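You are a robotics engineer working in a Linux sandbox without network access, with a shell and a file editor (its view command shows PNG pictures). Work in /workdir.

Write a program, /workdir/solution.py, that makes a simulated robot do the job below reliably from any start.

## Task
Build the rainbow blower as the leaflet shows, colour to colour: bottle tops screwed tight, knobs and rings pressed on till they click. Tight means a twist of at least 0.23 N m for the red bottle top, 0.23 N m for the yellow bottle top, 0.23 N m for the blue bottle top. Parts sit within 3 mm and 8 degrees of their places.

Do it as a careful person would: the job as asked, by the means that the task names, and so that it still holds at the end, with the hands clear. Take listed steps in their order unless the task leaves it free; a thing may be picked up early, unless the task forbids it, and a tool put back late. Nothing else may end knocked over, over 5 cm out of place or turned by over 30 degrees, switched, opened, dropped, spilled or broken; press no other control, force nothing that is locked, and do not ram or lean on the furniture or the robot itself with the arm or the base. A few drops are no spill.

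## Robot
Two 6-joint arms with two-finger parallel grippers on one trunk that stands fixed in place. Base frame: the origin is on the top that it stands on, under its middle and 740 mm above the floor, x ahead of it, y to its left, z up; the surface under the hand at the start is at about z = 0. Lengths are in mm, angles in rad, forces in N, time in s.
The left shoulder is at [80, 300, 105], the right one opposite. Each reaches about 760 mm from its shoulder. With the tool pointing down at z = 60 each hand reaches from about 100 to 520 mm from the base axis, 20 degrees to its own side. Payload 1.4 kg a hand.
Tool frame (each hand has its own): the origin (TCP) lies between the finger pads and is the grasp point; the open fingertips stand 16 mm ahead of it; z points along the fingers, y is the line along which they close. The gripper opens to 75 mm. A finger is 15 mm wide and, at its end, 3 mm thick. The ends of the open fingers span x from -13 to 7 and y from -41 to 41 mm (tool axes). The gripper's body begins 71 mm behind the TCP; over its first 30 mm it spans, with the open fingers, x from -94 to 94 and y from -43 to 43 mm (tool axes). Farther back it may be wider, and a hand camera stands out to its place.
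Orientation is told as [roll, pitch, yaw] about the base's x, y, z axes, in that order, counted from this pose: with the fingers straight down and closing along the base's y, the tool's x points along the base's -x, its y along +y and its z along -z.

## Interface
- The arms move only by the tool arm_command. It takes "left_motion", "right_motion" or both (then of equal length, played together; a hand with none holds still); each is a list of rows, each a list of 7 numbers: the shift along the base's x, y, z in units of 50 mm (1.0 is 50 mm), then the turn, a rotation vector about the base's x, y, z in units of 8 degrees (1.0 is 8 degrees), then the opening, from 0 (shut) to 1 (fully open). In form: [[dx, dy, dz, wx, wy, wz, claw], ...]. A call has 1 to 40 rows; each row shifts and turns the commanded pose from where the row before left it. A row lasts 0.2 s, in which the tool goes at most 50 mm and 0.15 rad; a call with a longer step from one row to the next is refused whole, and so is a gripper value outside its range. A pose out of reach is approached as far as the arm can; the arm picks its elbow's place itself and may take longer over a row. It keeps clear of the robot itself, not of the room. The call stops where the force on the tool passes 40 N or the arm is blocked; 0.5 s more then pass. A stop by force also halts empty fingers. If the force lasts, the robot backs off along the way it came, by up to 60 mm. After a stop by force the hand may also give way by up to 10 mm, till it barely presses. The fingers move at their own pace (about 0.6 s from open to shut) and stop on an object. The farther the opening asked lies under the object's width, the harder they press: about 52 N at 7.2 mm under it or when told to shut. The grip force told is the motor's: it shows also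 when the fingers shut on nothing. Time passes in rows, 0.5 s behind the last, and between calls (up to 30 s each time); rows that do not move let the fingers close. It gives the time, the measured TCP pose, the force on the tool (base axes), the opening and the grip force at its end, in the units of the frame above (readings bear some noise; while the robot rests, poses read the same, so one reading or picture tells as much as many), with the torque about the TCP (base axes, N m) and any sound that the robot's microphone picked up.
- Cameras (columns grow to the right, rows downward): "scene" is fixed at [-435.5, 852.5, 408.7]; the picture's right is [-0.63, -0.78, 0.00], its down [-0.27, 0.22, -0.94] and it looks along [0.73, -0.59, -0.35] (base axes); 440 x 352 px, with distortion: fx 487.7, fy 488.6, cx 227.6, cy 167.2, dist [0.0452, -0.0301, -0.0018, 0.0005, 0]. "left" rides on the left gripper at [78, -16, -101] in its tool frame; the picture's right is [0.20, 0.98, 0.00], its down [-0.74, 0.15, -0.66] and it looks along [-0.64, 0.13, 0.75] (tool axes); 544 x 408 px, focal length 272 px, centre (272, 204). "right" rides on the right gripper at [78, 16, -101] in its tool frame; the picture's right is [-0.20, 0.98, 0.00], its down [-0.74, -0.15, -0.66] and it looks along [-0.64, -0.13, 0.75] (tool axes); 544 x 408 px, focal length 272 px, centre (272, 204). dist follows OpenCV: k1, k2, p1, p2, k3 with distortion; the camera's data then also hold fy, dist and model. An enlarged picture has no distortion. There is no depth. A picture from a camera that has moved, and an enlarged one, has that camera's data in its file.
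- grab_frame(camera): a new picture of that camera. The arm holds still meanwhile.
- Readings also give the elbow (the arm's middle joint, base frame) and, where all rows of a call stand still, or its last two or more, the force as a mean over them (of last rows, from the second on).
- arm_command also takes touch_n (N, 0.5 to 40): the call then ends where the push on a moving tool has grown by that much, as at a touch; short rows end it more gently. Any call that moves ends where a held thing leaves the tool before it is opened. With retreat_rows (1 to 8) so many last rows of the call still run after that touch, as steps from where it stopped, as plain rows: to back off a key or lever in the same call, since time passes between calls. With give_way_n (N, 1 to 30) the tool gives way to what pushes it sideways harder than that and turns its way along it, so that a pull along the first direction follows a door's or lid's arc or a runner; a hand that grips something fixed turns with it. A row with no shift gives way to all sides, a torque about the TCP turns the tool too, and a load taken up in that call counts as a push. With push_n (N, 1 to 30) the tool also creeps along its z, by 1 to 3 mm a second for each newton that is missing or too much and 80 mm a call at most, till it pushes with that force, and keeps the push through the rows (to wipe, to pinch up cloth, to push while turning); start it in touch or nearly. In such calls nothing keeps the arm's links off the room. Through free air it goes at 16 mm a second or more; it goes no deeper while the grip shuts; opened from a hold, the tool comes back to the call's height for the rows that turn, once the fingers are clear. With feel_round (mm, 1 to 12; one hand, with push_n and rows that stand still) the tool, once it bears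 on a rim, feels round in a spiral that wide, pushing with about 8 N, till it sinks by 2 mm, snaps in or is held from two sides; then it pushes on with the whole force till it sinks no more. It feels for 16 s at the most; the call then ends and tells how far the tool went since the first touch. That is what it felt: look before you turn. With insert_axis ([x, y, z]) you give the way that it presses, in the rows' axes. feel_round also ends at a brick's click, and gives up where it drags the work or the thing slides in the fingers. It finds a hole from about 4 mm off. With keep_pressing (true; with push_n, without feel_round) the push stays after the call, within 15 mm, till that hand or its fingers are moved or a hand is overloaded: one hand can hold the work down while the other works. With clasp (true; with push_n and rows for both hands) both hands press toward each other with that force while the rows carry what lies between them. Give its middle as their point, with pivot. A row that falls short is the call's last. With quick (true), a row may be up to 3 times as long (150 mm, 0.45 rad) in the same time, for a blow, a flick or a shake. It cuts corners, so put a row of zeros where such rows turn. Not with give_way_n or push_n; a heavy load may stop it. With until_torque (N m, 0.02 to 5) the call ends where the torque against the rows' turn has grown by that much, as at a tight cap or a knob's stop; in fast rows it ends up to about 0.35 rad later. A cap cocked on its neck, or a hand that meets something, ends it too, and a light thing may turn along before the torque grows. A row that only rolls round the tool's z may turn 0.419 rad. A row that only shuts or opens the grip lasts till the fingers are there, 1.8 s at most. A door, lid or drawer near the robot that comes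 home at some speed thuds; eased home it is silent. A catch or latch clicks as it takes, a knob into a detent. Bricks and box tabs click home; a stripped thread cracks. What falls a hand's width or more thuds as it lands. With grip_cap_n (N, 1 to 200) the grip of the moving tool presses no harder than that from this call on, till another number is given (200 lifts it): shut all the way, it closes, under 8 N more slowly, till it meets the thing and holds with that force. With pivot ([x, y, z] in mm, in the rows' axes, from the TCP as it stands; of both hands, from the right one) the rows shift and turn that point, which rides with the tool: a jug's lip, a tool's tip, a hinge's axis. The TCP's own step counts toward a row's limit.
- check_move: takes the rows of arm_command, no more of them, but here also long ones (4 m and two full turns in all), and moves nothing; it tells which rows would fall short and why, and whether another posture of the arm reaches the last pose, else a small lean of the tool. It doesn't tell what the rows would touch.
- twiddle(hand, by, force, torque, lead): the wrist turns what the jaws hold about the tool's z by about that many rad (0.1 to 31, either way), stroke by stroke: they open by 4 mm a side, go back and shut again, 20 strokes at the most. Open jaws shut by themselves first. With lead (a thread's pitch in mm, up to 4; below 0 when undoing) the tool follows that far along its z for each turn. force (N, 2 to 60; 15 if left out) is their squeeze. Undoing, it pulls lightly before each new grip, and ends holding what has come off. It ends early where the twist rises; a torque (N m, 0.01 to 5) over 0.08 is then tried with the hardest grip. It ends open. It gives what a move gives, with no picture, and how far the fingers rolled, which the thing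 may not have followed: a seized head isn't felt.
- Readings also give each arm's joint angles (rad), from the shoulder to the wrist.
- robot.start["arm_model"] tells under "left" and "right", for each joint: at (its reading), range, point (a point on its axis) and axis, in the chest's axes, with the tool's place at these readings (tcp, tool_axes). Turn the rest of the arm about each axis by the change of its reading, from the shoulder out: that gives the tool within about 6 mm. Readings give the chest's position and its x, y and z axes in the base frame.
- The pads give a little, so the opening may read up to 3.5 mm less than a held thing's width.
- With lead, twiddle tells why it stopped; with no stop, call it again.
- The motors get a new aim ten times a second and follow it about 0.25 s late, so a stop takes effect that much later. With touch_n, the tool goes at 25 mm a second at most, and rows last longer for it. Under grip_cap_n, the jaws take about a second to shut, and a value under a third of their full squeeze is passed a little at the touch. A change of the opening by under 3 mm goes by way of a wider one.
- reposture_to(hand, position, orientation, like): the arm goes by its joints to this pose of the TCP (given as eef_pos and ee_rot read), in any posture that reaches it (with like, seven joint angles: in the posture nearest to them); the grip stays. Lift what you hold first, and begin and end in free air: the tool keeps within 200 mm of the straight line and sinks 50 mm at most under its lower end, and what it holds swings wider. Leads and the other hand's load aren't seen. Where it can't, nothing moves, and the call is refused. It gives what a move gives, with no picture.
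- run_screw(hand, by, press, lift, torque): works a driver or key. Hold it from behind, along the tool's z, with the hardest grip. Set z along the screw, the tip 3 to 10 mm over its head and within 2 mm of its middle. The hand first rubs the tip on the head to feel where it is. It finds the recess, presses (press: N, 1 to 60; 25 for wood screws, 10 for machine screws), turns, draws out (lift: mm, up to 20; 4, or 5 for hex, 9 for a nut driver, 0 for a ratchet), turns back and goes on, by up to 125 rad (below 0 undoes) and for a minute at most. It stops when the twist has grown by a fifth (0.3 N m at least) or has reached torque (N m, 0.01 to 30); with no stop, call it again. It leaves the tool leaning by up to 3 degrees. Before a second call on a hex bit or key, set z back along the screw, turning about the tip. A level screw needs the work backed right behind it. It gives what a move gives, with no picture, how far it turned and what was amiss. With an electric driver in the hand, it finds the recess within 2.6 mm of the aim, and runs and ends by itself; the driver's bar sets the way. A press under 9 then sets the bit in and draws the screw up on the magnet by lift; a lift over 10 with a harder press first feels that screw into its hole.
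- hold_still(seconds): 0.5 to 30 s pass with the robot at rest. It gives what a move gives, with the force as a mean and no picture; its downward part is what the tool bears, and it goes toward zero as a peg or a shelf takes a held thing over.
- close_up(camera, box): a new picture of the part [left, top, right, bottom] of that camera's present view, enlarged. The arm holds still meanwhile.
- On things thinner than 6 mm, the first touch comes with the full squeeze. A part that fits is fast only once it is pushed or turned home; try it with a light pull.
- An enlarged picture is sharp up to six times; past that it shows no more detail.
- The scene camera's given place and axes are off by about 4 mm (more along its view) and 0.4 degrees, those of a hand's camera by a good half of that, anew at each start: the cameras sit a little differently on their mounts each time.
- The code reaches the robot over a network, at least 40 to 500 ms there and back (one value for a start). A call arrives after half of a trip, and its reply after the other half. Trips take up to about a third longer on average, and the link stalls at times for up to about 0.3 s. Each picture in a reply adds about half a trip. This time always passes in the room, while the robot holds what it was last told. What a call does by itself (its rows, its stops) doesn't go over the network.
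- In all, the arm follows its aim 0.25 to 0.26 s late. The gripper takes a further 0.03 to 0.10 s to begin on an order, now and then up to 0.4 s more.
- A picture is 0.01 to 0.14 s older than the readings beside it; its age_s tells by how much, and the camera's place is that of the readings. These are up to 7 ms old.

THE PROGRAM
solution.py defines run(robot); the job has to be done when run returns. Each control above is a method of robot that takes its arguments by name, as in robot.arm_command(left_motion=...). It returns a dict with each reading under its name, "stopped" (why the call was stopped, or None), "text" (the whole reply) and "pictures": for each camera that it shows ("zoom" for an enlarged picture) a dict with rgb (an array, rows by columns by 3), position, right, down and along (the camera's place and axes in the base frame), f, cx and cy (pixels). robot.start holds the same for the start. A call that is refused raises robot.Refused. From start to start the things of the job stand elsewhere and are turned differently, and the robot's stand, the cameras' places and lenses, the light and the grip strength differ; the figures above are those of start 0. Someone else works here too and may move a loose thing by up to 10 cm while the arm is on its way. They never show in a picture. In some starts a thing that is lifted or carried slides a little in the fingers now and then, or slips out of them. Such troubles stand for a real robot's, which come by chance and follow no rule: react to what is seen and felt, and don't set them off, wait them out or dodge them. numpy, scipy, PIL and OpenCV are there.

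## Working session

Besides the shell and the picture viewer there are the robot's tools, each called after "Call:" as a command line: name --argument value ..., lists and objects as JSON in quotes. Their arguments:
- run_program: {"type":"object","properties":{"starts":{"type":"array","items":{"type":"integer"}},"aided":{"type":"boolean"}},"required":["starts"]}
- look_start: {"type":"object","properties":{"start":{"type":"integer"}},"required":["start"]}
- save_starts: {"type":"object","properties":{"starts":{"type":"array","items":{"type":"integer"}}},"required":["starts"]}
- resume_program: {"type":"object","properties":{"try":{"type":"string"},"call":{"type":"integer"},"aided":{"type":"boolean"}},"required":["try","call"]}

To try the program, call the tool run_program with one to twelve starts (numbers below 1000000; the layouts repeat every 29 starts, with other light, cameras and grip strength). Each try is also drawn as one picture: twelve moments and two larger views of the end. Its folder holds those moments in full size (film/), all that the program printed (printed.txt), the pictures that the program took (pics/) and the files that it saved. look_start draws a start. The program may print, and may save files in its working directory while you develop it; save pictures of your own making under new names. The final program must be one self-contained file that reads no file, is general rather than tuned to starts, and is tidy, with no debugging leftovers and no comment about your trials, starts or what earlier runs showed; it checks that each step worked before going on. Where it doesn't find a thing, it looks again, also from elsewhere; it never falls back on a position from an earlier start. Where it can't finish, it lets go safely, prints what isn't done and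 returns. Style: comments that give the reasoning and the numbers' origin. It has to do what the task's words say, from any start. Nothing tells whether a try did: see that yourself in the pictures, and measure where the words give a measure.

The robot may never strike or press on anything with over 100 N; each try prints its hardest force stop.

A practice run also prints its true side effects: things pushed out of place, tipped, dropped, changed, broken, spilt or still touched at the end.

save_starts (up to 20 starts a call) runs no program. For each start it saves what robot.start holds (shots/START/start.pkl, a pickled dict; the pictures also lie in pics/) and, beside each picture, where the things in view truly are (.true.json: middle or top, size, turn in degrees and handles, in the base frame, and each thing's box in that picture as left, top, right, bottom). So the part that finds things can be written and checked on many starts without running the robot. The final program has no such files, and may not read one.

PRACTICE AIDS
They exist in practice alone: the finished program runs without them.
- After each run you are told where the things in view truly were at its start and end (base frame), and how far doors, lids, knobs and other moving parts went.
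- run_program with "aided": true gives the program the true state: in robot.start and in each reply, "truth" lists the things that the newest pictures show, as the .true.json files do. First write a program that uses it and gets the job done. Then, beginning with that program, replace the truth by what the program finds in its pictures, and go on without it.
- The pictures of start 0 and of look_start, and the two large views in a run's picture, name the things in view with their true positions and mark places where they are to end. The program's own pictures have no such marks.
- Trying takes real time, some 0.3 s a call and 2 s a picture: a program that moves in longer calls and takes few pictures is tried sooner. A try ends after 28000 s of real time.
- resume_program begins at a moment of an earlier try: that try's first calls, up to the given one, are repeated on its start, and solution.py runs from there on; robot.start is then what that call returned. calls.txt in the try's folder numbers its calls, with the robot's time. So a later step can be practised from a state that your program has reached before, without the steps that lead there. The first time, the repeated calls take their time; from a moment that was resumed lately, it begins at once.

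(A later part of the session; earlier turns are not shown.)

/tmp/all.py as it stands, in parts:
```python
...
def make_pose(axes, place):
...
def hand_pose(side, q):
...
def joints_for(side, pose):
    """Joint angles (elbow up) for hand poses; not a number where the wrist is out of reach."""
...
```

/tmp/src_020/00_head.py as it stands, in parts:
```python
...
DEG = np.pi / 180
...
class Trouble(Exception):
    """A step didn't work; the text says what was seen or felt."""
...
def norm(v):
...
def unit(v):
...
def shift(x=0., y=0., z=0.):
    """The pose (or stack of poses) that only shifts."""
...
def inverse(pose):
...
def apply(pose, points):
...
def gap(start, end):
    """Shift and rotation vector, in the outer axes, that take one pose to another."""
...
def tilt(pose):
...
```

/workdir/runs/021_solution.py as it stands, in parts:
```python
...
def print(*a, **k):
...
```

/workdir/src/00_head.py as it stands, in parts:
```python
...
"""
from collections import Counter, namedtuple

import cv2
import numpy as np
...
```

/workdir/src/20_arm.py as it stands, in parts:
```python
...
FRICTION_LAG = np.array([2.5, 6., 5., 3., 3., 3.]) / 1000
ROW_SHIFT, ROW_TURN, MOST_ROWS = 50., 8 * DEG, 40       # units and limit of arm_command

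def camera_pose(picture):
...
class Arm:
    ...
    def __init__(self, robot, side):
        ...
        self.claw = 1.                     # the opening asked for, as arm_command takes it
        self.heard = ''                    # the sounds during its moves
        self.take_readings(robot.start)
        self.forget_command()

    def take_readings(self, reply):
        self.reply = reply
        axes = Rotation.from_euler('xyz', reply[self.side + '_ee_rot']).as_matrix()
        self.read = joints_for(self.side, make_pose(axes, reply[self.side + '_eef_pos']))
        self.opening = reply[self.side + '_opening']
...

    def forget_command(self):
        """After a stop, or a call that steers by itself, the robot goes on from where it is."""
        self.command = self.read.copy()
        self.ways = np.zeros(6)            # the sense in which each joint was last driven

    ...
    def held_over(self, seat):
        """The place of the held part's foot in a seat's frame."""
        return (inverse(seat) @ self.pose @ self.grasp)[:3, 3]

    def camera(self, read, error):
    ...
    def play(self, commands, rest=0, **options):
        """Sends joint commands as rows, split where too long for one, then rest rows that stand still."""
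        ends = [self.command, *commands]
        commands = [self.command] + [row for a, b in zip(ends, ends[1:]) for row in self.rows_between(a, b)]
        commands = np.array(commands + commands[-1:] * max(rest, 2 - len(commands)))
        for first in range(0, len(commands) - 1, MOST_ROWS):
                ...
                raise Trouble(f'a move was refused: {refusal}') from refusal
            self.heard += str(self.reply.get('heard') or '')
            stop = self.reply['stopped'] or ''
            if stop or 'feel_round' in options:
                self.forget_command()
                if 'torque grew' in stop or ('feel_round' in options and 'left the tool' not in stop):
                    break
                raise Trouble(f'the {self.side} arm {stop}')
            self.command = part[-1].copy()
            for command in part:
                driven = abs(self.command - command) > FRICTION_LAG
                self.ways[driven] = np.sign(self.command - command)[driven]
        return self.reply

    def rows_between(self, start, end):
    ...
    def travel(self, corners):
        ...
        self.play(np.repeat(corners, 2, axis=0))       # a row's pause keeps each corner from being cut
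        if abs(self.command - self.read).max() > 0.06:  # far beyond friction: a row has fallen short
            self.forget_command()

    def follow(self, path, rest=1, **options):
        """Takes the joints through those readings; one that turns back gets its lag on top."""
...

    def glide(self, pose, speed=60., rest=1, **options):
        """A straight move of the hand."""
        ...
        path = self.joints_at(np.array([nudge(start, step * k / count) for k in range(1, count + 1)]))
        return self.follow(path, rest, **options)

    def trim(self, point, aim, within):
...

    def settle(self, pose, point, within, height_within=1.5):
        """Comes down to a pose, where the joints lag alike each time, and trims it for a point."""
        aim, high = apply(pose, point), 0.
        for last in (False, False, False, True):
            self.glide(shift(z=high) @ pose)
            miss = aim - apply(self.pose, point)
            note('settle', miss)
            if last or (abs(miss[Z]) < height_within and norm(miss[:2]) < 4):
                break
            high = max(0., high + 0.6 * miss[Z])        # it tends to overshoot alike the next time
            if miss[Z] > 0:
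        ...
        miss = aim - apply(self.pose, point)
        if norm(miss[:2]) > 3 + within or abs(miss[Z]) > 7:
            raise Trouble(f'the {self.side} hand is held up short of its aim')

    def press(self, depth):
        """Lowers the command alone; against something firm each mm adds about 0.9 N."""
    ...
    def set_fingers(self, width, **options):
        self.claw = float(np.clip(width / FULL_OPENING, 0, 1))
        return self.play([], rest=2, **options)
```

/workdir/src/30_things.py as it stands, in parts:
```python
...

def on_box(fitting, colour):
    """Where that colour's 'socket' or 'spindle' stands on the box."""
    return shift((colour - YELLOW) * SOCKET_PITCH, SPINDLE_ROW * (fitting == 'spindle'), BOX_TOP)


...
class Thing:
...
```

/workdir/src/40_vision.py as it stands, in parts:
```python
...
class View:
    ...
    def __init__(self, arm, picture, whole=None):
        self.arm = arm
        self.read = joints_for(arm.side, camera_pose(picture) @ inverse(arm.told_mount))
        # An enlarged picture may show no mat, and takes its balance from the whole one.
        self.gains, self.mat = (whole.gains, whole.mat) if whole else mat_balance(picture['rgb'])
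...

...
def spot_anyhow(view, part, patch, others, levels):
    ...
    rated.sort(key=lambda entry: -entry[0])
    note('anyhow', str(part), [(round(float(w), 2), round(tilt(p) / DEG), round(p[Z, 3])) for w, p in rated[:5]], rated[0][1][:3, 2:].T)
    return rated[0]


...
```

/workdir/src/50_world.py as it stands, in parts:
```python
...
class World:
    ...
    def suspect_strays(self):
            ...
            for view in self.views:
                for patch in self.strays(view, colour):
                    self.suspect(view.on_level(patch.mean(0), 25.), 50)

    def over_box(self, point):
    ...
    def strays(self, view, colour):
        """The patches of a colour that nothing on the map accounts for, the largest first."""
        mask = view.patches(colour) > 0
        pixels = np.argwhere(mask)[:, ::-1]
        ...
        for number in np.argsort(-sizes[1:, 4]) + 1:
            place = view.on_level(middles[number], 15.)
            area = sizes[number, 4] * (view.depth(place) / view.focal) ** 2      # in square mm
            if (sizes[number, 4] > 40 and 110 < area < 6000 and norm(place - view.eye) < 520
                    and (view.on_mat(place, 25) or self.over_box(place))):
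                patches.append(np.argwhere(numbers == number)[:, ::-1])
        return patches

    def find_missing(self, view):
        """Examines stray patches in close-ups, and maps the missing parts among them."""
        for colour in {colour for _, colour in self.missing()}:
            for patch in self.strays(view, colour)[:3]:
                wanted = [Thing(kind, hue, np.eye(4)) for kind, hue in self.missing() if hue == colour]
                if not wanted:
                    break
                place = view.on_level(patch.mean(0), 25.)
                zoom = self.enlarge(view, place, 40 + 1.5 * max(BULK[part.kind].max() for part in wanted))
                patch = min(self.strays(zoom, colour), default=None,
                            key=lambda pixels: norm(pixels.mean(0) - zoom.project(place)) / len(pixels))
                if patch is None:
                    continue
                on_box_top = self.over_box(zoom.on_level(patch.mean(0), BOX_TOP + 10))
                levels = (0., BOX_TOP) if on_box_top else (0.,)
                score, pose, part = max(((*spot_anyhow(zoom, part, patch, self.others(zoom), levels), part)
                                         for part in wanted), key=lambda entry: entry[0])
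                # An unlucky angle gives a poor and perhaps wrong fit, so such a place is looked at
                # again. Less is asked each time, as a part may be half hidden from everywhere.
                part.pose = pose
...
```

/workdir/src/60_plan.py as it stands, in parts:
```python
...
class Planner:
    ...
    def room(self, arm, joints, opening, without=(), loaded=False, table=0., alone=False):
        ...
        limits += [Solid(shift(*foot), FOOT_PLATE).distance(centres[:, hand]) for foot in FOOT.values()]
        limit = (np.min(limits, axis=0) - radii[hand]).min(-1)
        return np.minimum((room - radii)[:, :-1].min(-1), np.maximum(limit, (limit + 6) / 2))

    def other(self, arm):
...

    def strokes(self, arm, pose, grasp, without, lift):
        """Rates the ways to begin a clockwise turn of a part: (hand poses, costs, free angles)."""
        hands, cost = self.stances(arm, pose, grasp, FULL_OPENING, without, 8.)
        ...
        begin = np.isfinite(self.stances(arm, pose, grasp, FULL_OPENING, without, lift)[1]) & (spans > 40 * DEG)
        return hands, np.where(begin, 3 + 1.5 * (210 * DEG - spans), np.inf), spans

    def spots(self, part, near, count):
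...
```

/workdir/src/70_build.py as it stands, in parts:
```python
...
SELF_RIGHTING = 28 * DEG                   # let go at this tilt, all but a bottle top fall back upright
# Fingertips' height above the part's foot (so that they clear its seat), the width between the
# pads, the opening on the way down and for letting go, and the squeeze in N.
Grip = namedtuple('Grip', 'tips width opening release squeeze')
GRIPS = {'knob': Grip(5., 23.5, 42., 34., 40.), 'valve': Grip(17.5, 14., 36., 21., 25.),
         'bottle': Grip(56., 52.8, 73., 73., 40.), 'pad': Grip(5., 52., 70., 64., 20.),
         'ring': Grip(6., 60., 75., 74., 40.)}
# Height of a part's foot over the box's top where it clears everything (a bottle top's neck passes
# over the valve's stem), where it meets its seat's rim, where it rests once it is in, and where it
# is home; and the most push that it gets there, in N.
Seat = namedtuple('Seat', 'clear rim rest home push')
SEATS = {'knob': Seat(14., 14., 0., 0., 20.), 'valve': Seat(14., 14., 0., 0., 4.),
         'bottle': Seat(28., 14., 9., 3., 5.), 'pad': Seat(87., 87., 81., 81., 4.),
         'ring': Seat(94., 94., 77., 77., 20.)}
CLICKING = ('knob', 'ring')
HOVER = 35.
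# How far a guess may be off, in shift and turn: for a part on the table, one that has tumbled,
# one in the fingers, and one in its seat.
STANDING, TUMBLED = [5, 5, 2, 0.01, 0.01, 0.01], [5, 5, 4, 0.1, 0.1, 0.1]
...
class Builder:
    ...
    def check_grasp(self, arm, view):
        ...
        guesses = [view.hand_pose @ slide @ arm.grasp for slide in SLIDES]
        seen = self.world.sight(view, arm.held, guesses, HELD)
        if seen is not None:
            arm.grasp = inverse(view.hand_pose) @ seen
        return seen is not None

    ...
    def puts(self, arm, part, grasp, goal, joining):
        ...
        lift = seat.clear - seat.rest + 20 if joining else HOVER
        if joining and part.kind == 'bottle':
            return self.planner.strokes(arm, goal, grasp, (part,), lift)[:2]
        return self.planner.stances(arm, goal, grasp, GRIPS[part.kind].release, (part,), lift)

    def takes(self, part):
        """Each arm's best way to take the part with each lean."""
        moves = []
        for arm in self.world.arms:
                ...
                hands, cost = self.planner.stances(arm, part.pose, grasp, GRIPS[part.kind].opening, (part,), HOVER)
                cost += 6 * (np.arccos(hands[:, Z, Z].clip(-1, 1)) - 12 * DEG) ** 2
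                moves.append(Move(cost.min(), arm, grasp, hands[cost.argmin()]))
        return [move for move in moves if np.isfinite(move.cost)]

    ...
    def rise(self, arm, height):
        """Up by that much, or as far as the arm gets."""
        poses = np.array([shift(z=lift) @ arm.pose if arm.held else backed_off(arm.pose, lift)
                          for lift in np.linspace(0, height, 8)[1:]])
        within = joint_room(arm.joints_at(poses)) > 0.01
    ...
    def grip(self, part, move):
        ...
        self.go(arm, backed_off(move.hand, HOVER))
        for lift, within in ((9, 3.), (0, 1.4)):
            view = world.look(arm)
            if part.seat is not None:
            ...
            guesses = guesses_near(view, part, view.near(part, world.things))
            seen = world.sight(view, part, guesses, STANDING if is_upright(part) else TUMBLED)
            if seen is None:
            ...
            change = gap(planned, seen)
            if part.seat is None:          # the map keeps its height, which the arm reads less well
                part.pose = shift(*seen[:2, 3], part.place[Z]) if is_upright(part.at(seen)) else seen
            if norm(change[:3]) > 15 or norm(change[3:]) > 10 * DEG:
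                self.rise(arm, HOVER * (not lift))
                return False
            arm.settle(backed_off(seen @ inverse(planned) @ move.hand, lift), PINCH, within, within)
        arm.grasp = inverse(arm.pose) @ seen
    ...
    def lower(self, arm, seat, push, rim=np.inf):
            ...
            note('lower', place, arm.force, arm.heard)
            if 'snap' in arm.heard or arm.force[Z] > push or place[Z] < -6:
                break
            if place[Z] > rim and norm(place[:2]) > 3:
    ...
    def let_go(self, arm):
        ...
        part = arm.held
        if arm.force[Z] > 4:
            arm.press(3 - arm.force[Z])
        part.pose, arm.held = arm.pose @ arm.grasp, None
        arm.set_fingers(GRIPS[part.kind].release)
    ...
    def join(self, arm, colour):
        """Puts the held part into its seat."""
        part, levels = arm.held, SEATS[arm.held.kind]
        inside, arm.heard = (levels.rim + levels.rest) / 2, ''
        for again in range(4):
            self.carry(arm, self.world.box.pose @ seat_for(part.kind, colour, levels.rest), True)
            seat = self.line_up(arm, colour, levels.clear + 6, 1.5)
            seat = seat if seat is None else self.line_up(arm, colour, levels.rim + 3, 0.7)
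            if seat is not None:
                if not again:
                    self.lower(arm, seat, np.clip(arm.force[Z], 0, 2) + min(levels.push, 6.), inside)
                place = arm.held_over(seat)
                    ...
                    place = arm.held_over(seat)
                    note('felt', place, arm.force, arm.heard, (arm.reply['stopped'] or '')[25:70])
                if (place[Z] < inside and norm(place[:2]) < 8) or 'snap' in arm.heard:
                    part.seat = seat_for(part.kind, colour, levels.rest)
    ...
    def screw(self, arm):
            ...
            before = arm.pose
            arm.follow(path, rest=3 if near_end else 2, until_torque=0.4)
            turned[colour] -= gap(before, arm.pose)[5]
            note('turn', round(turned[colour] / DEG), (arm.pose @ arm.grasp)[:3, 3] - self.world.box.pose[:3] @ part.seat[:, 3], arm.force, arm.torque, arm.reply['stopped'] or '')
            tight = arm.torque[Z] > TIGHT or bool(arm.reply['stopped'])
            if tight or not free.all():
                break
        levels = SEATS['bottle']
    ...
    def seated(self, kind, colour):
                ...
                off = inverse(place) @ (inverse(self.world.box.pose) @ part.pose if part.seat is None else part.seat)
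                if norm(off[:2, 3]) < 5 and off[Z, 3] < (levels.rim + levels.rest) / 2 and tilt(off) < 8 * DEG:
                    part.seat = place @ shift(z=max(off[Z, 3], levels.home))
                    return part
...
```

```bash
cd /workdir && cat > /tmp/st.py <<'E'
import json,glob,re,numpy as np,collections
C=collections.Counter();bad=[]
for d in sorted(glob.glob('/workdir/runs/02[01]_start*')):
    cur=[]
    for l in open(d+'/out.txt'):
        m=re.match(r'\[ *(\d+) +[\d.]+\] +\. (\w+) (.*)',l)
        if not m: continue
        if m[2]=='settle': cur.append((int(m[1]),json.loads(m[3])))
        elif m[2]=='trim': pass
        else:
            if cur:
                C[len(cur)]+=1
                if len(cur)>=4 and m[2]=='gripped': print(d[14:],cur[0][0],[c[1][2] for c in cur],m[3])
            cur=[]
print(C)
E
python3 /tmp/st.py; python3 tools/calls.py 021_start16 612 626
```

```text
020_start0 568 [-1.97, 1.56, -2.92, 1.78] 51.6 [-0.47, -0.59, 1.85]
020_start1 325 [1.75, 5.28, -1.42, 1.1] 51.7 [-0.59, 0.02, -0.6]
020_start1 362 [-2.1, 3.01, -2.9, -1.13] 51.2 [-0.09, 0.43, -1.15]
020_start1 695 [1.88, 1.57, -3.67, 1.41] 58.3 [1.53, 0.63, 0.88]
020_start11 304 [1.51, -3.3, 1.6, -2.62] 51.6 [-0.82, 1.7, -2.52]
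020_start11 347 [-1.84, 1.5, -2.25, 0.43] 51.6 [-0.36, 0.03, 0.47]
020_start11 651 [2.55, -3.5, -3.49, -2.38] 50.5 [-1.91, -0.27, -1.49]
020_start13 300 [-1.74, 1.93, -1.88, 0.7] 51.6 [-0.02, -0.54, 0.73]
020_start13 353 [1.8, -2.86, -2.23, -0.08] 51.3 [0.82, 0.14, -0.41]
020_start13 552 [1.51, -2.81, -1.49, 0.53] 51.1 [0.2, -0.29, 0.49]
020_start15 538 [-3.35, 2.54, -2.62, 1.03] 51.4 [0.7, 0.13, 0.95]
020_start19 470 [-6.8, 2.76, 2.04, 1.18] 51.4 [-0.1, 0.19, 1.24]
020_start21 85 [5.47, -4.46, 4.86, -5.23] 23.0 [0.14, 0.88, -1.9]
020_start4 110 [1.75, -1.5, 1.56, -4.47] 22.9 [-0.63, -0.32, -2.85]
020_start4 394 [1.46, -3.67, 2.57, -0.68] 51.0 [0.41, 0.18, -0.78]
020_start6 61 [-3.64, -2.55, -5.62, 3.08] 22.7 [2.11, -0.35, 2.26]
020_start6 482 [-5.54, 3.07, 2.63, -0.65] 51.5 [0.33, -1.34, -0.26]
021_start10 89 [3.5, -2.8, -7.06, -0.52] 22.6 [-0.71, -0.19, -0.11]
021_start10 227 [-2.73, 3.21, 2.53, -5.1] 13.0 [-1.53, -0.82, -4.87]
021_start10 717 [2.25, -4.85, -1.41, 0.47] 58.9 [0.76, 0.02, 0.2]
021_start14 252 [-2.51, 5.4, -3.44, -1.31] 13.0 [-0.77, -0.87, -1.1]
021_start14 511 [1.47, -3.12, 5.58, -2.82] 51.6 [0.25, -0.5, -2.89]
021_start14 774 [-2.38, 1.93, -2.96, 0.92] 58.5 [1.05, -0.21, 0.67]
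021_start16 142 [-2.3, 1.45, -1.86, 1.54] 12.7 [1.28, 0.18, 1.26]
021_start16 275 [1.45, -3.22, 1.46, -0.93] 50.7 [-0.71, 1.58, -0.84]
021_start16 556 [-2.2, 1.61, -4.05, -0.82] 51.2 [-0.49, 0.2, -0.71]
021_start16 615 [-7.38, 1.84, 3.14, -5.86] 50.5 [-2.73, 0.17, -5.33]
021_start2 121 [5.93, -4.04, -1.57, -1.32] 23.1 [0.38, 0.17, -1.47]
021_start2 486 [-1.46, 1.57, -3.1, 0.29] 51.2 [0.03, 0.26, 0.29]
021_start21 602 [3.94, -3.31, 1.59, -4.81] 0.1 [-1.48, -0.4, -3.33]
021_start3 83 [5.72, -6.17, -1.76, 0.64] 23.3 [-0.23, 0.86, 0.72]
021_start3 369 [4.29, -1.64, -1.64, -1.65] 51.9 [-0.43, 0.12, -1.59]
021_start3 664 [4.85, -2.33, -1.94, 1.09] 58.8 [0.52, -0.48, 1.12]
021_start3 731 [5.4, -11.96, -2.93, 3.7] 59.1 [3.01, 0.89, 2.33]
021_start4 89 [2.86, -4.8, -2.02, -1.61] 22.8 [-1.05, 0.49, -1.38]
021_start4 441 [-2.82, 1.48, 1.49, -5.07] 51.5 [-0.72, 0.39, -3.23]
021_start5 282 [-1.5, 1.71, -1.73, 0.29] 51.1 [-0.19, -0.29, 0.32]
021_start5 403 [6.18, -3.07, -3.48, -1.01] 51.3 [-0.78, -0.39, -0.78]
021_start5 467 [3.47, -4.97, -1.5, 1.61] 51.4 [1.15, -0.23, 1.27]
021_start5 551 [1.5, -3.03, -2.61, 0.7] 51.6 [0.13, -0.69, 0.69]
021_start5 573 [1.55, -1.99, 2.78, -3.51] 51.6 [0.1, 0.41, -3.55]
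021_start6 127 [-3.72, 5.65, -2.42, -2.43] 22.8 [-1.26, 0.58, -2.1]
021_start8 277 [-6.21, -5.68, -4.96, -4.68] 51.5 [0.54, 4.09, -3.12]
021_start9 280 [-1.63, 2.22, -2.45, -0.49] 51.6 [0.75, 0.53, -0.58]
021_start9 516 [2.14, -3.06, -2.35, 2.27] 51.3 [0.75, -0.62, 1.89]
021_start9 618 [3.17, -5.29, -4.02, -0.24] 51.1 [1.2, -0.3, -0.75]
Counter({1: 1357, 2: 158, 4: 86, 3: 83})
612 r 2 d [0, 3, -7, 0, 0, 0] c70 -> [536.0, -430.5, 31.4] [-2, -15, -14] F [-3, 1, -1] op 70.3   
613 grab_frame
614 close_up
615 r 2 d [3, 0, -7, 0, -1, 0] c70 -> [540.9, -431.4, 31.7] [-2, -16, -14] F [0, 0, 0] op 70.3   
616 r 2 d [-2, 1, -7, 0, 1, 0] c70 -> [539.2, -430.6, 22.5] [-2, -15, -14] F [-3, 0, 0] op 70.3   
617 r 2 d [1, 1, 13, 0, 0, 1] c70 -> [540.2, -430.9, 35.4] [-2, -16, -14] F [1, 0, 0] op 70.3   
618 r 2 d [-2, 0, -7, 0, 0, -1] c70 -> [537.5, -430.0, 21.2] [-2, -15, -14] F [6, -2, 1] op 70.3   
619 r 3 d [2, -1, 16, 0, -1, 0] c70 -> [538.2, -429.9, 32.5] [-2, -15, -14] F [0, -1, -2] op 70.3   
620 r 2 d [0, -1, -8, 0, 0, 0] c70 -> [540.0, -430.8, 30.2] [-2, -16, -14] F [5, -1, 1] op 70.3   
621 r 2 d [0, 0, 0, 0, 0, 0] c0 -> [539.0, -431.6, 28.0] [-2, -16, -14] F [8, -2, 1] op 50.5   
622 r 2 d [0, 0, 22, 0, 0, 0] c0 -> [539.0, -430.8, 55.6] [-2, -16, -14] F [-4, 1, -2] op 50.5   
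623 r 17 d [-243, 362, 96, -4, 8, 62] c0 -> [296.8, -69.1, 148.0] [0, -12, 49] F [3, 2, 1] op 50.5   
624 grab_frame
625 close_up
626 r 2 d [0, -5, 5, 1, -1, 0] c0 -> [294.8, -72.6, 153.4] [-1, -13, 49] F [1, 2, 1] op 50.5   
```

```bash
cd /workdir && cat tools/sub.py && cp -r src /tmp/src_021 && cat > /tmp/p1.py <<'E'
exec(open('/workdir/tools/sub.py').read())
sub('src/20_arm.py',
'''        self.heard = ''                    # the sounds during its moves
        self.take_readings(robot.start)
''','''        self.heard = ''                    # the sounds during its moves
        self.short = False                 # whether the robot kept its last move from its end
        self.take_readings(robot.start)
''',
'''        self.reply = reply
        axes''','''        self.reply = reply
        self.heard += str(reply.get('heard') or '')
        axes''',
'''        """After a stop, or a call that steers by itself, the robot goes on from where it is."""
''','''        """After a stop the robot goes on from where the hand is."""
''',
'''        """The place of the held part's foot in a seat's frame."""
        return (inverse(seat) @ self.pose @ self.grasp)[:3, 3]
''','''        """The place of the held part's foot in a seat's frame."""
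        return (inverse(seat) @ shift(z=FLEX * self.force[Z]) @ self.pose @ self.grasp)[:3, 3]
''',
'''ROW_SHIFT, ROW_TURN''' + ''', MOST_ROWS = 50.''','''FLEX = 0.25                               # mm per N by which a hand that presses down reads too low
ROW_SHIFT, ROW_TURN, MOST_ROWS = 50.''',
'''            self.heard += str(self.reply.get('heard') or '')
            stop = self.reply['stopped'] or ''
            if stop or 'feel_round' in options:
                self.forget_command()
                if 'torque grew' in stop or ('feel_round' in options and 'left the tool' not in stop):
                    break
                raise Trouble(f'the {self.side} arm {stop}')
            self.command = part[-1].copy()
            for command in part:
                driven = abs(self.command - command) > FRICTION_LAG
                self.ways[driven] = np.sign(self.command - command)[driven]
        return self.reply
''','''            stop, feeling = self.reply['stopped'] or '', 'feel_round' in options
            self.short = any('out of reach' in name for name in self.reply)
            if stop:
                self.forget_command()
                if 'torque grew' in stop:
                    return True
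                if not feeling or 'left the tool' in stop:
                    raise Trouble(f'the {self.side} arm {stop}')
            if feeling or self.short:      # the robot has moved its command, and doesn't tell where to
                note('relax', 'short' * self.short, self.force, stop[25:70])
                self.relax()
                break
            self.command = part[-1].copy()
            for command in part:
                driven = abs(self.command - command) > FRICTION_LAG
                self.ways[driven] = np.sign(self.command - command)[driven]
        return False

    def relax(self):
        """Commands the very pose that the hand has, which takes every load off it."""
        position, orientation, joints = (self.reply[f'{self.side}_{name}']
                                         for name in ('eef_pos', 'ee_rot', 'joint angles'))
        self.forget_command()
        with suppress(self.robot.Refused):
            self.take_readings(self.robot.reposture_to(hand=self.side, position=position,
                                                       orientation=orientation, like=joints))

    def unload(self):
        """Under load the soft arm is up to 30 mm from its command, and springs there once it is free."""
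        if norm(self.force) > 3.5:
            self.relax()
        if self.force[Z] > 6:
            self.press(2 - self.force[Z])
''',
'''        """Sends joint commands as rows, split where too long for one, then rest rows that stand still."""
''','''        """Sends joint commands as rows, split where too long for one, then rest rows that stand still.

        True if a growing torque has ended the move; any unlooked-for stop is a Trouble."""
''',
'''        if abs(self.command - self.read).max() > 0.06:  # far beyond friction: a row has fallen short
            self.forget_command()
''','''        if abs(corners[-1] - self.read).max() > 0.15:  # far beyond friction
            self.relax()
            raise Trouble(f'the {self.side} arm is held up on its way')
''',
'''        for last in (False, False, False, True):
            self.glide(shift(z=high) @ pose)
            miss = aim - apply(self.pose, point)
            note('settle', miss)
            if last or (abs(miss[Z]) < height_within and norm(miss[:2]) < 4):
                break
''','''        for tries_left in range(5, -1, -1):
            self.glide(shift(z=high) @ pose)
            miss = aim - apply(self.pose, point)
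            note('settle', miss)
            if not tries_left or self.short or (abs(miss[Z]) < height_within and norm(miss[:2]) < 4):
                break
''',
'''    def settle(self, pose, point, within, height_within=1.5):''','''    def settle(self, pose, point, within, height_within):''',
'''abs(miss[Z]) > 7:''','''abs(miss[Z]) > 2.1 * height_within:''',
'''        return self.play([], rest=2, **options)
''','''        self.play([], rest=2, **options)
''',
'''        return self.follow(path, rest, **options)
''','''        self.follow(path, rest)
''',
'''speed=60., rest=1, **options):''','''speed=60., rest=1):''')
sub('src/00_head.py','''from collections import Counter, namedtuple
''','''from collections import Counter, namedtuple
from contextlib import suppress
''')
sub('src/40_vision.py',
'''        self.read = joints_for(arm.side, camera_pose(picture) @ inverse(arm.told_mount))
''','''        # The camera's told place and the hand's reading agree within 1.5 mm, unless the arm has crept on.
        told = camera_pose(picture) @ inverse(arm.told_mount)
        if norm(gap(told, hand_pose(arm.side, arm.read))[:3]) > 2:
            arm.read = joints_for(arm.side, told)
        self.read = arm.read
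''',
'''    note('anyhow', str(part), [(round(float(w), 2), round(tilt(p) / DEG), round(p[Z, 3])) for w, p in rated[:5]], rated[0][1][:3, 2:].T)
    return rated[0]
''','''    worth, pose = rated[0]
    shown = Match(view, part.at(pose), others).shown       # many poses suit a part that is half hidden
    note('anyhow', str(part), [(round(float(w), 2), round(tilt(p) / DEG), round(p[Z, 3])) for w, p in rated[:4]], shown, rated[0][1][:3, 2:].T)
    return worth - 1.2 * max(0, 0.7 - shown), pose
''')
sub('src/50_world.py',
'''                for patch in self.strays(view, colour):
                    self.suspect(view.on_level(patch.mean(0), 25.), 50)
''','''                for _, place in self.strays(view, colour):
                    self.suspect(place, 50)
''',
'''        """The patches of a colour that nothing on the map accounts for, the largest first."""
''','''        """Pixels and likely place of each patch of a colour that isn't on the map, the largest first."""
        tops = [part.place for part in self.parts if part.kind == 'bottle' and part.fast]
''',
'''            place = view.on_level(middles[number], 15.)
            area''','''            place = view.on_level(middles[number], BOX_TOP + SEATS['pad'].rim)
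            if not any(norm((place - top)[:2]) < 32 for top in tops):
                place = view.on_level(middles[number], 20.)
            area''',
'''                patches.append(np.argwhere(numbers == number)[:, ::-1])
''','''                patches.append((np.argwhere(numbers == number)[:, ::-1], place))
''',
'''            for patch in self.strays(view, colour)[:3]:
''','''            for _, place in self.strays(view, colour)[:3]:
''',
'''                place = view.on_level(patch.mean(0), 25.)
                zoom''','''                zoom''',
'''                patch = min(self.strays(zoom, colour), default=None,
''','''                patch = min((pixels for pixels, _ in self.strays(zoom, colour)), default=None,
''',
'''                on_box_top = self.over_box(zoom.on_level(patch.mean(0), BOX_TOP + 10))
                levels = (0., BOX_TOP) if on_box_top else (0.,)
                score, pose, part = max(((*spot_anyhow(zoom, part, patch, self.others(zoom), levels), part)
                                         for part in wanted), key=lambda entry: entry[0])
''','''                score, pose, part = max(
                    ((*spot_anyhow(zoom, part, patch, self.others(zoom), self.levels(zoom, part, patch)), part)
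                     for part in wanted), key=lambda entry: entry[0])
''',
'''    def find_missing(self, view):
''','''    def levels(self, view, part, patch):
        """The heights of what a part may rest on if it shows in that patch: table, box and its seat."""
        return [0.] + [level for level in sorted({BOX_TOP, BOX_TOP + SEATS[part.kind].rest})
                       if self.over_box(view.on_level(patch.mean(0), level + part.paint_height))]

    def find_missing(self, view):
''')
sub('src/60_plan.py',
'''        limit = (np.min(limits, axis=0) - radii[hand]).min(-1)
        return np.minimum((room - radii)[:, :-1].min(-1), np.maximum(limit, (limit + 6) / 2))
''','''        limit = (np.min(limits, axis=0) - radii[hand]).min(-1)
        return np.minimum((room - radii)[:, :-1].min(-1), np.maximum(limit, (limit + 5) / 2))
''',
'''    def strokes(self''','''    def hiding(self, arm, part, hands):
        """For each hand pose, from 0 to 2: how far a bottle top gets between the camera and the part."""
        ways = unit((hands @ arm.mount)[:, None, :3, 3] - part.paint_middle)
        line = part.paint_middle + ways * np.arange(30, 121, 15)[:, None]
        room = np.full(len(hands), np.inf)
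        for other in self.world.parts:
            for solid in solids_of(other) if other.kind == 'bottle' and other is not part else ():
                room = np.minimum(room, solid.distance(line).min(-1))
        return np.clip(1 - room / 10, 0, 2)

    def strokes(self''')
sub('src/70_build.py',
'''# Fingertips' height above the part's foot (so that they clear its seat), the width between the
# pads, the opening on the way down and for letting go, and the squeeze in N.
Grip = namedtuple('Grip', 'tips width opening release squeeze')
GRIPS = {'knob': Grip(5., 23.5, 42., 34., 40.), 'valve': Grip(17.5, 14., 36., 21., 25.),
         'bottle': Grip(56., 52.8, 73., 73., 40.), 'pad': Grip(5., 52., 70., 64., 20.),
         'ring': Grip(6., 60., 75., 74., 40.)}
# Height of a part's foot over the box's top where it clears everything (a bottle top's neck passes
# over the valve's stem), where it meets its seat's rim, where it rests once it is in, and where it
# is home; and the most push that it gets there, in N.
Seat = namedtuple('Seat', 'clear rim rest home push')
SEATS = {'knob': Seat(14., 14., 0., 0., 20.), 'valve': Seat(14., 14., 0., 0., 4.),
         'bottle': Seat(28., 14., 9., 3., 5.), 'pad': Seat(87., 87., 81., 81., 4.),
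         'ring': Seat(94., 94., 77., 77., 20.)}
CLICKING = ('knob', 'ring')
''','''# Fingertips' height above the part's foot (so that they clear its seat) and how far that may be
# off, the width between the pads, the opening on the way down and for letting go, the squeeze in N.
Grip = namedtuple('Grip', 'tips slack width opening release squeeze')
GRIPS = {'knob': Grip(5., 2., 23.5, 42., 34., 40.), 'valve': Grip(17.5, 2., 14., 36., 21., 25.),
         'bottle': Grip(56., 2.5, 52.8, 73., 73., 40.), 'pad': Grip(4.8, 1.4, 52., 70., 68., 20.),
         'ring': Grip(6., 2., 60., 75., 74., 40.)}
''',
'''        seen = self.world.sight(view, arm.held, guesses, HELD)
        if seen is not None:
            arm.grasp = inverse(view.hand_pose) @ seen
''','''        seen = self.world.sight(view, arm.held, guesses, HELD)
        if seen is not None:
            arm.grasp = inverse(arm.pose) @ seen
''',
'''        if joining and part.kind == 'bottle':
            return self.planner.strokes(arm, goal, grasp, (part,), lift)[:2]
        return self.planner.stances(arm, goal, grasp, GRIPS[part.kind].release, (part,), lift)
''','''        if joining and part.kind == 'bottle':
            return self.planner.strokes(arm, goal, grasp, (part,), lift)
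        hands, cost = self.planner.stances(arm, goal, grasp, GRIPS[part.kind].release, (part,), lift)
        if joining and part.kind != 'valve':       # pushed by slanting fingers, it tips and slides off
            cost += 60 * max(0, lean_of(grasp) - 15 * DEG) ** 2
        return hands, cost
''',
'''                cost += 6 * (np.arccos(hands[:, Z, Z].clip(-1, 1)) - 12 * DEG) ** 2
''','''                cost += 6 * (np.arccos(hands[:, Z, Z].clip(-1, 1)) - 12 * DEG) ** 2
                cost += 6 * self.planner.hiding(arm, part, hands)
''',
'''        """Up by that much, or as far as the arm gets."""
''','''        """Up by that much, or as far as the arm gets."""
        arm.unload()
''',
'''        for lift, within in ((9, 3.), (0, 1.4)):
''','''        for lift, *within in ((9, 3., 3.), (0, 1.4, grip.slack)):
''',
'''STANDING if is_upright(part) else TUMBLED)''','''STANDING if tilt(part.pose) < LEVEL else TUMBLED)''',
'''if is_upright(part.at(seen)) else seen''','''if tilt(seen) < LEVEL else seen''',
'''PINCH, within, within)''','''PINCH, *within)''',
'''HOVER = 35.
''','''HOVER = 35.
LEVEL = 3 * DEG                            # a lesser tilt may be the picture's error
''',
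'''            if 'snap' in arm.heard or arm.force[Z] > push or place[Z] < -6:
''','''            if 'snap' in arm.heard or arm.force[Z] > push or place[Z] < -6 or arm.short:
''',
'''        if arm.force[Z] > 4:
            arm.press(3 - arm.force[Z])
        part.pose''','''        arm.unload()
        part.pose''',
'''        inside, arm.heard = (levels.rim + levels.rest) / 2, ''
''','''        inside, arm.heard = levels.inside, ''
''',
'''                    note('felt', place, arm.force, arm.heard, (arm.reply['stopped'] or '')[25:70])
''','''                    note('felt', place, arm.force, arm.heard)
''',
'''            arm.follow(path, rest=3 if near_end else 2, until_torque=0.4)
''','''            stopped = arm.follow(path, rest=3 if near_end else 2, until_torque=0.4)
''',
'''arm.force, arm.torque, arm.reply['stopped'] or '')
            tight = arm.torque[Z] > TIGHT or bool(arm.reply['stopped'])
            if tight or not free.all():
''','''arm.force, arm.torque, stopped)
            tight = stopped or arm.torque[Z] > TIGHT
            if tight or arm.short or not free.all():
''',
'''                if norm(off[:2, 3]) < 5 and off[Z, 3] < (levels.rim + levels.rest) / 2 and tilt(off) < 8 * DEG:
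''','''                # A pad that lies aslant has its edge on the rim, and has to be put in anew.
                if (norm(off[:2, 3]) < 5 and off[Z, 3] < levels.inside
                        and tilt(off) < (4 if kind == 'pad' else 8) * DEG):
''',
'''        if part.seat is None:
            self.rise(move.arm, 25)
''','''        if not self.seated(kind, colour):
            self.rise(move.arm, 25)
''')
sub('src/60_plan.py','''        """Rates the ways to begin a clockwise turn of a part: (hand poses, costs, free angles)."""''','''        """Rates the ways to begin a clockwise turn of a part, the longest best: (hand poses, costs)."""''',
'''np.inf), spans
''','''np.inf)
''')
sub('src/30_things.py','''

def on_box(fitting, colour):''','''# Height of a part's foot over the box's top where it clears everything (a bottle top's neck passes
# over the valve's stem), where it meets its seat's rim, under which it is surely inside, where it
# comes to rest, and where the pictures show it once it is home; and its hardest push, in N.
Seat = namedtuple('Seat', 'clear rim inside rest home push')
SEATS = {'knob': Seat(14., 14., 7., 0., 1., 20.), 'valve': Seat(14., 14., 7., 0., 0., 4.),
         'bottle': Seat(28., 14., 11.5, 9., 2.5, 5.), 'pad': Seat(87., 87., 85., 81., 81., 4.),
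         'ring': Seat(94., 94., 86., 77., 76., 20.)}
CLICKING = ('knob', 'ring')


def on_box(fitting, colour):''')
E
python3 /tmp/p1.py && tools/mk.sh && grep -n "reposture\|def arm_command\|def grab_frame" tools/fake.py; sed -n 1,200p tools/fake.py
```

```text
def sub(p,*pairs):
    p='/workdir/'+p;s=open(p).read()
    for a,b in zip(pairs[::2],pairs[1::2]):
        assert s.count(a)==1,(p,a,s.count(a))
        s=s.replace(a,b)
    open(p,'w').write(s)
2215 solution.py
37:    def grab_frame(s,camera): s.n+=1;return dict(pictures={camera:s.render(camera)})
42:    def arm_command(s,**kw):
"""Crude offline stand-in for crash-testing the logic: python3 tools/fake.py START [drop-chance] [move-chance] [seed]"""
exec(open('/workdir/tools/lib.py').read())
import time,copy
from scipy.spatial.transform import Rotation as Ro
st=sys.argv[1];DROP=float(sys.argv[2]) if len(sys.argv)>2 else 0;MOVE=float(sys.argv[3]) if len(sys.argv)>3 else 0
rng=np.random.default_rng(int(sys.argv[4]) if len(sys.argv)>4 else 0)
d=sorted(glob.glob(f'/workdir/runs/011_start{st}'))[0];S,L=load_run(d)
T=[]
for t in truth_things(all_truth(S,L)):
    if hasattr(t,'t') and t.t['tilt']>5: t.pose=t.lying(t.t['tilt']*DEG,rng.uniform(0,6.3),np.r_[t.t['centre'][:2],0])
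    if not any(u.kind==t.kind and norm(u.place-t.place)<9 for u in T): T.append(t)
BOX=[t for t in T if t.kind=='box'][0]
for t in T: t.turn=0;t.on=None
RGB={0:(200,45,40),1:(215,175,35),2:(45,85,165),3:(215,215,215),DULL:(65,62,68),UNSURE:(130,135,130)}
find_mount=lambda *a:None
class R:
    class Refused(Exception): pass
    def __init__(s):
        s.start=copy.deepcopy(S);s.A={k:Arm(s,k) for k in FOOT};s.n=0
        s.cmd={k:hand_pose(k,a.read) for k,a in s.A.items()};s.hand=dict(s.cmd);s.q={k:a.read for k,a in s.A.items()};s.open={k:75. for k in FOOT};s.held={k:None for k in FOOT};s.F={k:0 for k in FOOT};s.Tq={k:0 for k in FOOT}
        for k in FOOT: s.start['pictures'][k]=s.render(k)
    def render(s,k,box=(0,0,544,408)):
        cam=s.hand[k]@s.A[k].told_mount;z=544/(box[2]-box[0]);f=272*z;c=(np.array([272,204])-box[:2])*z
        px=np.dstack(np.meshgrid(np.arange(544)+.5,np.arange(408)+.5));rays=np.dstack([(px-c)/f,np.ones((408,544))])@cam[:3,:3].T;eye=cam[:3,3]
        g=eye+rays*(-eye[2]/np.minimum(rays[...,2:],-1e-3));im=np.where(((g[...,0]>-30)&(g[...,0]<720)&(abs(g[...,1])<720))[...,None],(95,118,118),(90,70,60)).astype(np.float32);D=np.full((408,544),np.inf)
        for t in T:
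            C=apply(inverse(cam)@t.pose,np.array([(x,y,h) for x in(-t.radius,t.radius) for y in(-t.radius,t.radius) for h in(0,t.tubes[:,5].max())]))
            if C[:,2].max()<10: continue
            u=C[:,:2]/np.maximum(C[:,2:],5)*f+c;lo=np.int32(np.clip(u.min(0),0,[544,408]));hi=np.int32(np.clip(u.max(0)+1,0,[544,408]));sl=np.s_[lo[1]:hi[1],lo[0]:hi[0]]
            if (hi<=lo).any(): continue
            q=t
            if t.kind=='bottle': q=t.at(t.pose);q.tubes=np.vstack([q.tubes,(0,0,12.5,13.5,11.6,14.2,t.colour)]) if tilt(t.pose)>1 else q.tubes
            r,col=q.meet(eye,rays[sl].reshape(-1,3));r=r.reshape(D[sl].shape);col=col.reshape(r.shape);m=r<D[sl];D[sl][m]=r[m]
            if t.kind=='valve': col[:]=3
            for cc,v in RGB.items(): im[sl][m&(col==cc)]=v
        return dict(rgb=np.uint8(cv2.GaussianBlur(im,(0,0),.7)),position=eye.tolist(),right=cam[:3,0].tolist(),down=cam[:3,1].tolist(),along=cam[:3,2].tolist(),f=f,cx=c[0],cy=c[1])
    def grab_frame(s,camera): s.n+=1;return dict(pictures={camera:s.render(camera)})
    def close_up(s,camera,box): s.n+=1;return dict(pictures={'zoom':s.render(camera,box)})
    def floor(s,t,pose):
        if t.on is not None: return BOX_TOP+SEATS[t.kind].rest-(min(t.turn,725)/120 if t.kind=='bottle' else 0)
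        return -t.at(shift(z=-pose[2,3])@pose).lowest
    def arm_command(s,**kw):
        s.n+=1;k='left' if 'left_motion' in kw else 'right';stop=None;heard=None;rows=np.array(kw[k+'_motion']);assert 1<=len(rows)<=40
        for row in rows:
            assert norm(row[:3])<=1.0001 and norm(row[3:6])*8*DEG<=.1501,row
            old=s.hand[k];s.cmd[k]=nudge(s.cmd[k],row[:6]*np.repeat([50,8*DEG],3));qc=joints_for(k,s.cmd[k]);s.q[k]=np.clip(s.q[k],qc-FRICTION_LAG,qc+FRICTION_LAG);h=hand_pose(k,s.q[k]);t=s.held[k];s.F[k]=s.Tq[k]=0;s.side=[0,0]
            if t is None:
                s.open[k]=row[6]*75
                if row[6]==0:
                    for u in T:
                        g=inverse(h)@u.pose
                        if u.kind!='box' and norm(apply(g,np.c_[np.zeros((9,2)),np.linspace(0,BULK[u.kind][1],9)])-PINCH).min()<7 and (u.on is None or not any(w.on==u.on and KINDS.index(w.kind)>KINDS.index(u.kind) for w in T if w.on)):
                            s.held[k]=u;s.g=shift(y=-g[1,3])@g;s.open[k]=GRIPS[u.kind].width-1
            elif row[6]>0: s.held[k]=None;s.open[k]=row[6]*75;t.pose=shift(z=s.floor(t,t.pose)-t.place[2])@t.pose
            else:
                p=h@s.g;was=t.on;t.on=None
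                for c in COLOURS:
                    o=(inverse(BOX.pose@seat_for(t.kind,c,0))@p)[:3,3]
                    if o[2]<SEATS[t.kind].rim and norm(o[:2])<(9 if was else 2.5):
                        if not was: print('FAKE in',o.round(1))
                        t.on=(t.kind=='knob',c);fix=-BOX.pose[:3,:2]@o[:2];h=shift(*fix)@h;p=h@s.g;s.side=3*fix[:2]
                pen=max(0,s.floor(t,p)-p[2,3]);h=shift(z=pen)@h;s.F[k]=.85*pen
                if t.on and pen>0:
                    if t.kind=='bottle': t.turn-=gap(old,h)[5]/DEG;s.Tq[k]=.05+max(0,t.turn-720)*.05
                    elif t.kind in CLICKING and s.F[k]>5 and not t.turn: t.turn=1;heard='snap'
                t.pose=h@s.g
                if norm(row[:3])>.3 and t.lowest>25 and t.on is None and rng.random()<DROP:
                    for _ in range(99):
                        pl=np.r_[t.place[:2]+rng.normal(0,35,2),0];b=abs(apply(inverse(BOX.pose),pl)-BOX_MIDDLE)
                        if (b[0]>185 or b[1]>110) and all(norm((u.middle-pl)[:2])>80 for u in T if u is not t and u is not BOX): break
                    t.pose=t.lying({'bottle':90,'valve':rng.choice([0,104]),'knob':rng.choice([0,90])}.get(t.kind,0)*DEG,rng.uniform(0,6.3),pl);print('FAKE drop',t,t.place.round(),round(tilt(t.pose)/DEG))
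                    s.held[k]=None;s.open[k]=0;stop=f'stopped in row 1 ({k} hand): the held thing left the tool';s.hand[k]=s.cmd[k]=h;break
            s.hand[k]=h
        if s.n>60 and len(rows)>8 and rng.random()<MOVE:
            t=min((u for u in T if u.on is None and u not in s.held.values() and (u.kind!='box' or rng.random()<.5)),key=lambda u:norm(u.place-s.hand[k][:3,3]))
            for _ in range(99):
                m=shift(*rng.uniform(-70,70,2));c=(m@t.pose)[:3,3];B=m@BOX.pose if t is BOX else BOX.pose;free=[u for u in T if u.kind!='box' and u.on is None]
                if all((abs(apply(inverse(B),c if u is t else u.place)-BOX_MIDDLE)[:2]>[165,90]).any() for u in free) and (t is BOX or all(norm((u.place-c)[:2])>70 for u in free if u is not t)) and 100<c[0]<540:
                    for u in [t]+[u for u in T if t is BOX and u.on]: u.pose=m@u.pose
                    print('FAKE move',t,m[:2,3].round());break
        r=dict(stopped=stop,heard=heard,text='')
        for k in FOOT: r.update({k+'_eef_pos':s.hand[k][:3,3].tolist(),k+'_ee_rot':Ro.from_matrix(s.hand[k][:3,:3]).as_euler('xyz').tolist(),k+'_opening':s.open[k],k+'_force':[*s.side,s.F[k]],k+'_torque':[0,0,s.Tq[k]]})
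        return r
r=R();print([f'{t} {t.place.round()}' for t in T]);t0=time.time();_n=note
def note(*a):
    if a[0] not in('peek','trim','settle','lower','turn','sight','box','off','gripped','map','mount'): _n(r.n,round(time.time()-t0),*a)
import os
if os.environ.get('FROM'):
    _survey=Builder.survey
    def survey(b):
        _survey(b);b.search()
        for kind in KINDS[:int(os.environ['FROM'])]:
            for c in COLOURS:
                for L_,own in((b.world.parts,1),(T,0)):
                    p=[p for p in L_ if p.kind==kind and p.colour in(c,WHITE) and p.seat is None][0];p.seat=seat_for(kind,c,SEATS[kind].home);p.fast=True
                    p.pose=(b.world.box if own else BOX).pose@p.seat;p.on=(kind=='knob',c)
    Builder.survey=survey
if os.environ.get('DBG'):
    _sb=World.sight_box;_s=World.sight;VV=[]
    def sb(w,view,*a,**k):
        p=_sb(w,view,*a,**k);h=r.hand[view.arm.side]@inverse(view.hand_pose)
        if p is not None and view.arm.held: c=view.arm.held.colour%3;print('   seat err',(inverse(BOX.pose@seat_for('pad',c,87))@h@p@seat_for('pad',c,87))[:3,3].round(1),(gap(BOX.pose,h@p)[3:]/DEG).round(1));VV.append(draw(view,[w.box.at(p)]+[t for t in w.things[1:] if t.fast]))
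        return p
    def si(w,view,part,*a):
        p=_s(w,view,part,*a);h=r.hand[view.arm.side]@inverse(view.hand_pose);t=r.held[view.arm.side]
        if p is not None and t: print('   part err',(BOX.pose[:3,:3].T@gap(t.pose,h@p)[:3]).round(1),round(tilt(inverse(t.pose)@h@p)/DEG,1))
        return p
    World.sight_box=sb;World.sight=si
run(r)
if os.environ.get('DBG'): mont(VV[:6],'view/a.png',3,1)
print(r.n,time.time()-t0)
```

```bash
cd /workdir && cat > /tmp/p2.py <<'E'
exec(open('/workdir/tools/sub.py').read())
sub('tools/fake.py','''    def arm_command(s,**kw):
''','''    def reposture_to(s,hand,position,orientation,like):
        s.cmd[hand]=make_pose(Ro.from_euler('xyz',orientation).as_matrix(),position)
        return s.arm_command(**{hand+'_motion':[[0]*6+[0 if s.held[hand] or s.open[hand]<1 else s.open[hand]/75]]})
    def arm_command(s,**kw):
''',"k+'_opening':s.open[k],","k+'_opening':s.open[k],k+'_joint angles':[0]*7,")
sub('src/70_build.py','''        part, levels = arm.held, SEATS[arm.held.kind]
        if part.kind == 'bottle':
            home = self.screw(arm)
        else:
            self.lower(arm, self.world.box.pose @ part.seat, levels.push)
            # A catch takes at about 5 N, so one that bears the full push in silence has taken before.
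            home = part.kind not in CLICKING or 'snap' in arm.heard or arm.force[Z] > levels.push
        self.let_go(arm)
''','''        part, levels, home = arm.held, SEATS[arm.held.kind], True
        if part.kind == 'bottle':
            home = self.screw(arm)
        else:
            self.lower(arm, self.world.box.pose @ part.seat, levels.push)
            # A catch takes at about 5 N, so one that bears the full push in silence has taken before.
            if part.kind in CLICKING and 'snap' not in arm.heard and arm.force[Z] < levels.push:
                raise Trouble(f'the {part} has not clicked')
        self.let_go(arm)
''')
E
python3 /tmp/p2.py; (timeout 550 python3 tools/fake.py 4 0.02 0.05 1 > /tmp/f1.txt 2>&1 &) ; timeout 550 python3 tools/fake.py 15 > /tmp/f2.txt 2>&1; sleep 20; grep -vE "STEP|choose|regrip|FAKE in|confirm|relax" /tmp/f1.txt | tail -22 | cut -c1-220; grep -vE "STEP|choose|regrip|FAKE in|confirm|relax" /tmp/f2.txt | tail | cut -c1-220; sed -n 38,70p tools/lib.py; cat tools/rp.py
```

```text
['air box [264.  79.   0.]', 'check valve [299. 309.   0.]', 'red terry pad [ 201. -231.    0.]', 'check valve [475. 322.   0.]', 'yellow terry pad [ 396. -107.    0.]', 'check valve [132. 256.   0.]', 'blue terry pad [1
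  . 59 21 anyhow red bottle top [(2.2, 90, 26), (2.2, 90, 26), (2.2, 90, 26), (2.19, 90, 26)] 0.16 [[-0.64, -0.77, 0.0], [393.88, 39.25, 26.39]]
  . 60 26 anyhow red bottle top [(0.72, 143, 83), (0.58, 31, 7), (0.58, 153, 87), (0.47, 34, 8)] 0.05 [[0.59, -0.13, -0.8], [331.57, 23.41, 83.02]]
  . 64 31 anyhow red bottle top [(2.19, 90, 27), (2.19, 90, 26), (2.19, 90, 27), (2.19, 90, 27)] 0.13 [[-0.64, -0.76, -0.0], [394.04, 39.03, 26.66]]
  . 65 35 anyhow red bottle top [(2.19, 90, 27), (2.19, 90, 26), (2.19, 90, 27), (2.19, 90, 26)] 0.14 [[-0.64, -0.76, -0.0], [394.07, 38.98, 26.57]]
The blower is built.
730 108.65682864189148
    return im
def replay(d):
    s,L=load_run(d);A={k:Arm(Fake(s),k) for k in FOOT};V=[];whole={}
    for r in L:
        if 'left_eef_pos' in r:
            for a in A.values(): a.take_readings(r)
        if r['call'] in('grab_frame','close_up'):
            side=r['args']['camera']
            v=View(A[side],picture(d,r),whole[side] if r['call']=='close_up' else None);v.n=r['n'];v.truth=r.get('truth');V.append(v)
            if r['call']=='grab_frame': whole[side]=v
    return s,L,A,V
"""exec this; B = rerun('016_start12', N) replays the logged replies into that run's own program till call N has been answered."""
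import json,pickle,cv2,sys,glob,os,numpy as np
sys.path.insert(0,'/workdir/tools')
from mont import mont
np.set_printoptions(precision=2,suppress=True,linewidth=170)
class Stop(BaseException): pass
class Replay:
    class Refused(Exception): pass
    def __init__(s,d,N): s.d=d;s.N=N;s.start=pickle.load(open(d+'/start.pkl','rb'));s.L=[json.loads(l) for l in open(d+'/log.jsonl')];s.i=0;s.T={}
    def __getattr__(s,name):
        def call(**k):
            if s.i>=s.N: raise Stop()
            r=dict(s.L[s.i]);s.i+=1
            assert r['call']==name,(s.i,r['call'],name)
            r['pictures']={c:dict(p,rgb=cv2.imread(f"{s.d}/p{r['n']:04d}.png")[...,::-1]) for c,p in r['pics'].items()}
            return r
        return call
def rerun(run,N,src=None,loud=10**9):
    text=open(src or f'/workdir/runs/{run[:3]}_solution.py').read().split('# ---- development only')[0]
    G=globals();R=Replay('/workdir/runs/'+run,N)
    def note(*a):
        if R.i>=loud: print(R.i,'.',*[np.round(x,2).tolist() if isinstance(x,np.ndarray) else round(x,2) if isinstance(x,float) else x for x in a])
    G['note']=note;open('/tmp/rp_src.py','w').write(text)
    exec(compile(text.replace("print('STEP'","note('STEP'").replace("print('TROUBLE'","note('TROUBLE'"),'/tmp/rp_src.py','exec'),G)
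    seen=[];init=G['View'].__init__
    def keep(s,*a,**k): init(s,*a,**k);s.n=R.i;seen.append(s);del seen[:-40]
    G['View'].__init__=keep
    B=G['Builder'](R)
    try: B.build()
    except Stop: pass
    B.seen={v.n:v for v in seen};B.R=R
    return B
def draw(view,things,k=1,others=None):
    im=cv2.resize(np.uint8(np.clip(view.rgb[...,::-1],0,255)),None,fx=k,fy=k,interpolation=cv2.INTER_CUBIC)
    cv2.drawContours(im,cv2.findContours(cv2.resize(np.uint8(view.hand),None,fx=k,fy=k),cv2.RETR_LIST,cv2.CHAIN_APPROX_SIMPLE)[0],-1,(255,0,255),1)
    for t in things:
        P=outline(view,t,view.near(t,things if others is None else others))[0]
        for u in view.project(apply(t.pose,P)): cv2.circle(im,tuple(np.int32((u+.5)*k)),1,(0,255,0),-1)
    return im
def truth(R,n):
    return {(t['name'],i):t for i,t in enumerate(R.L[n-1].get('truth') or [])}
```

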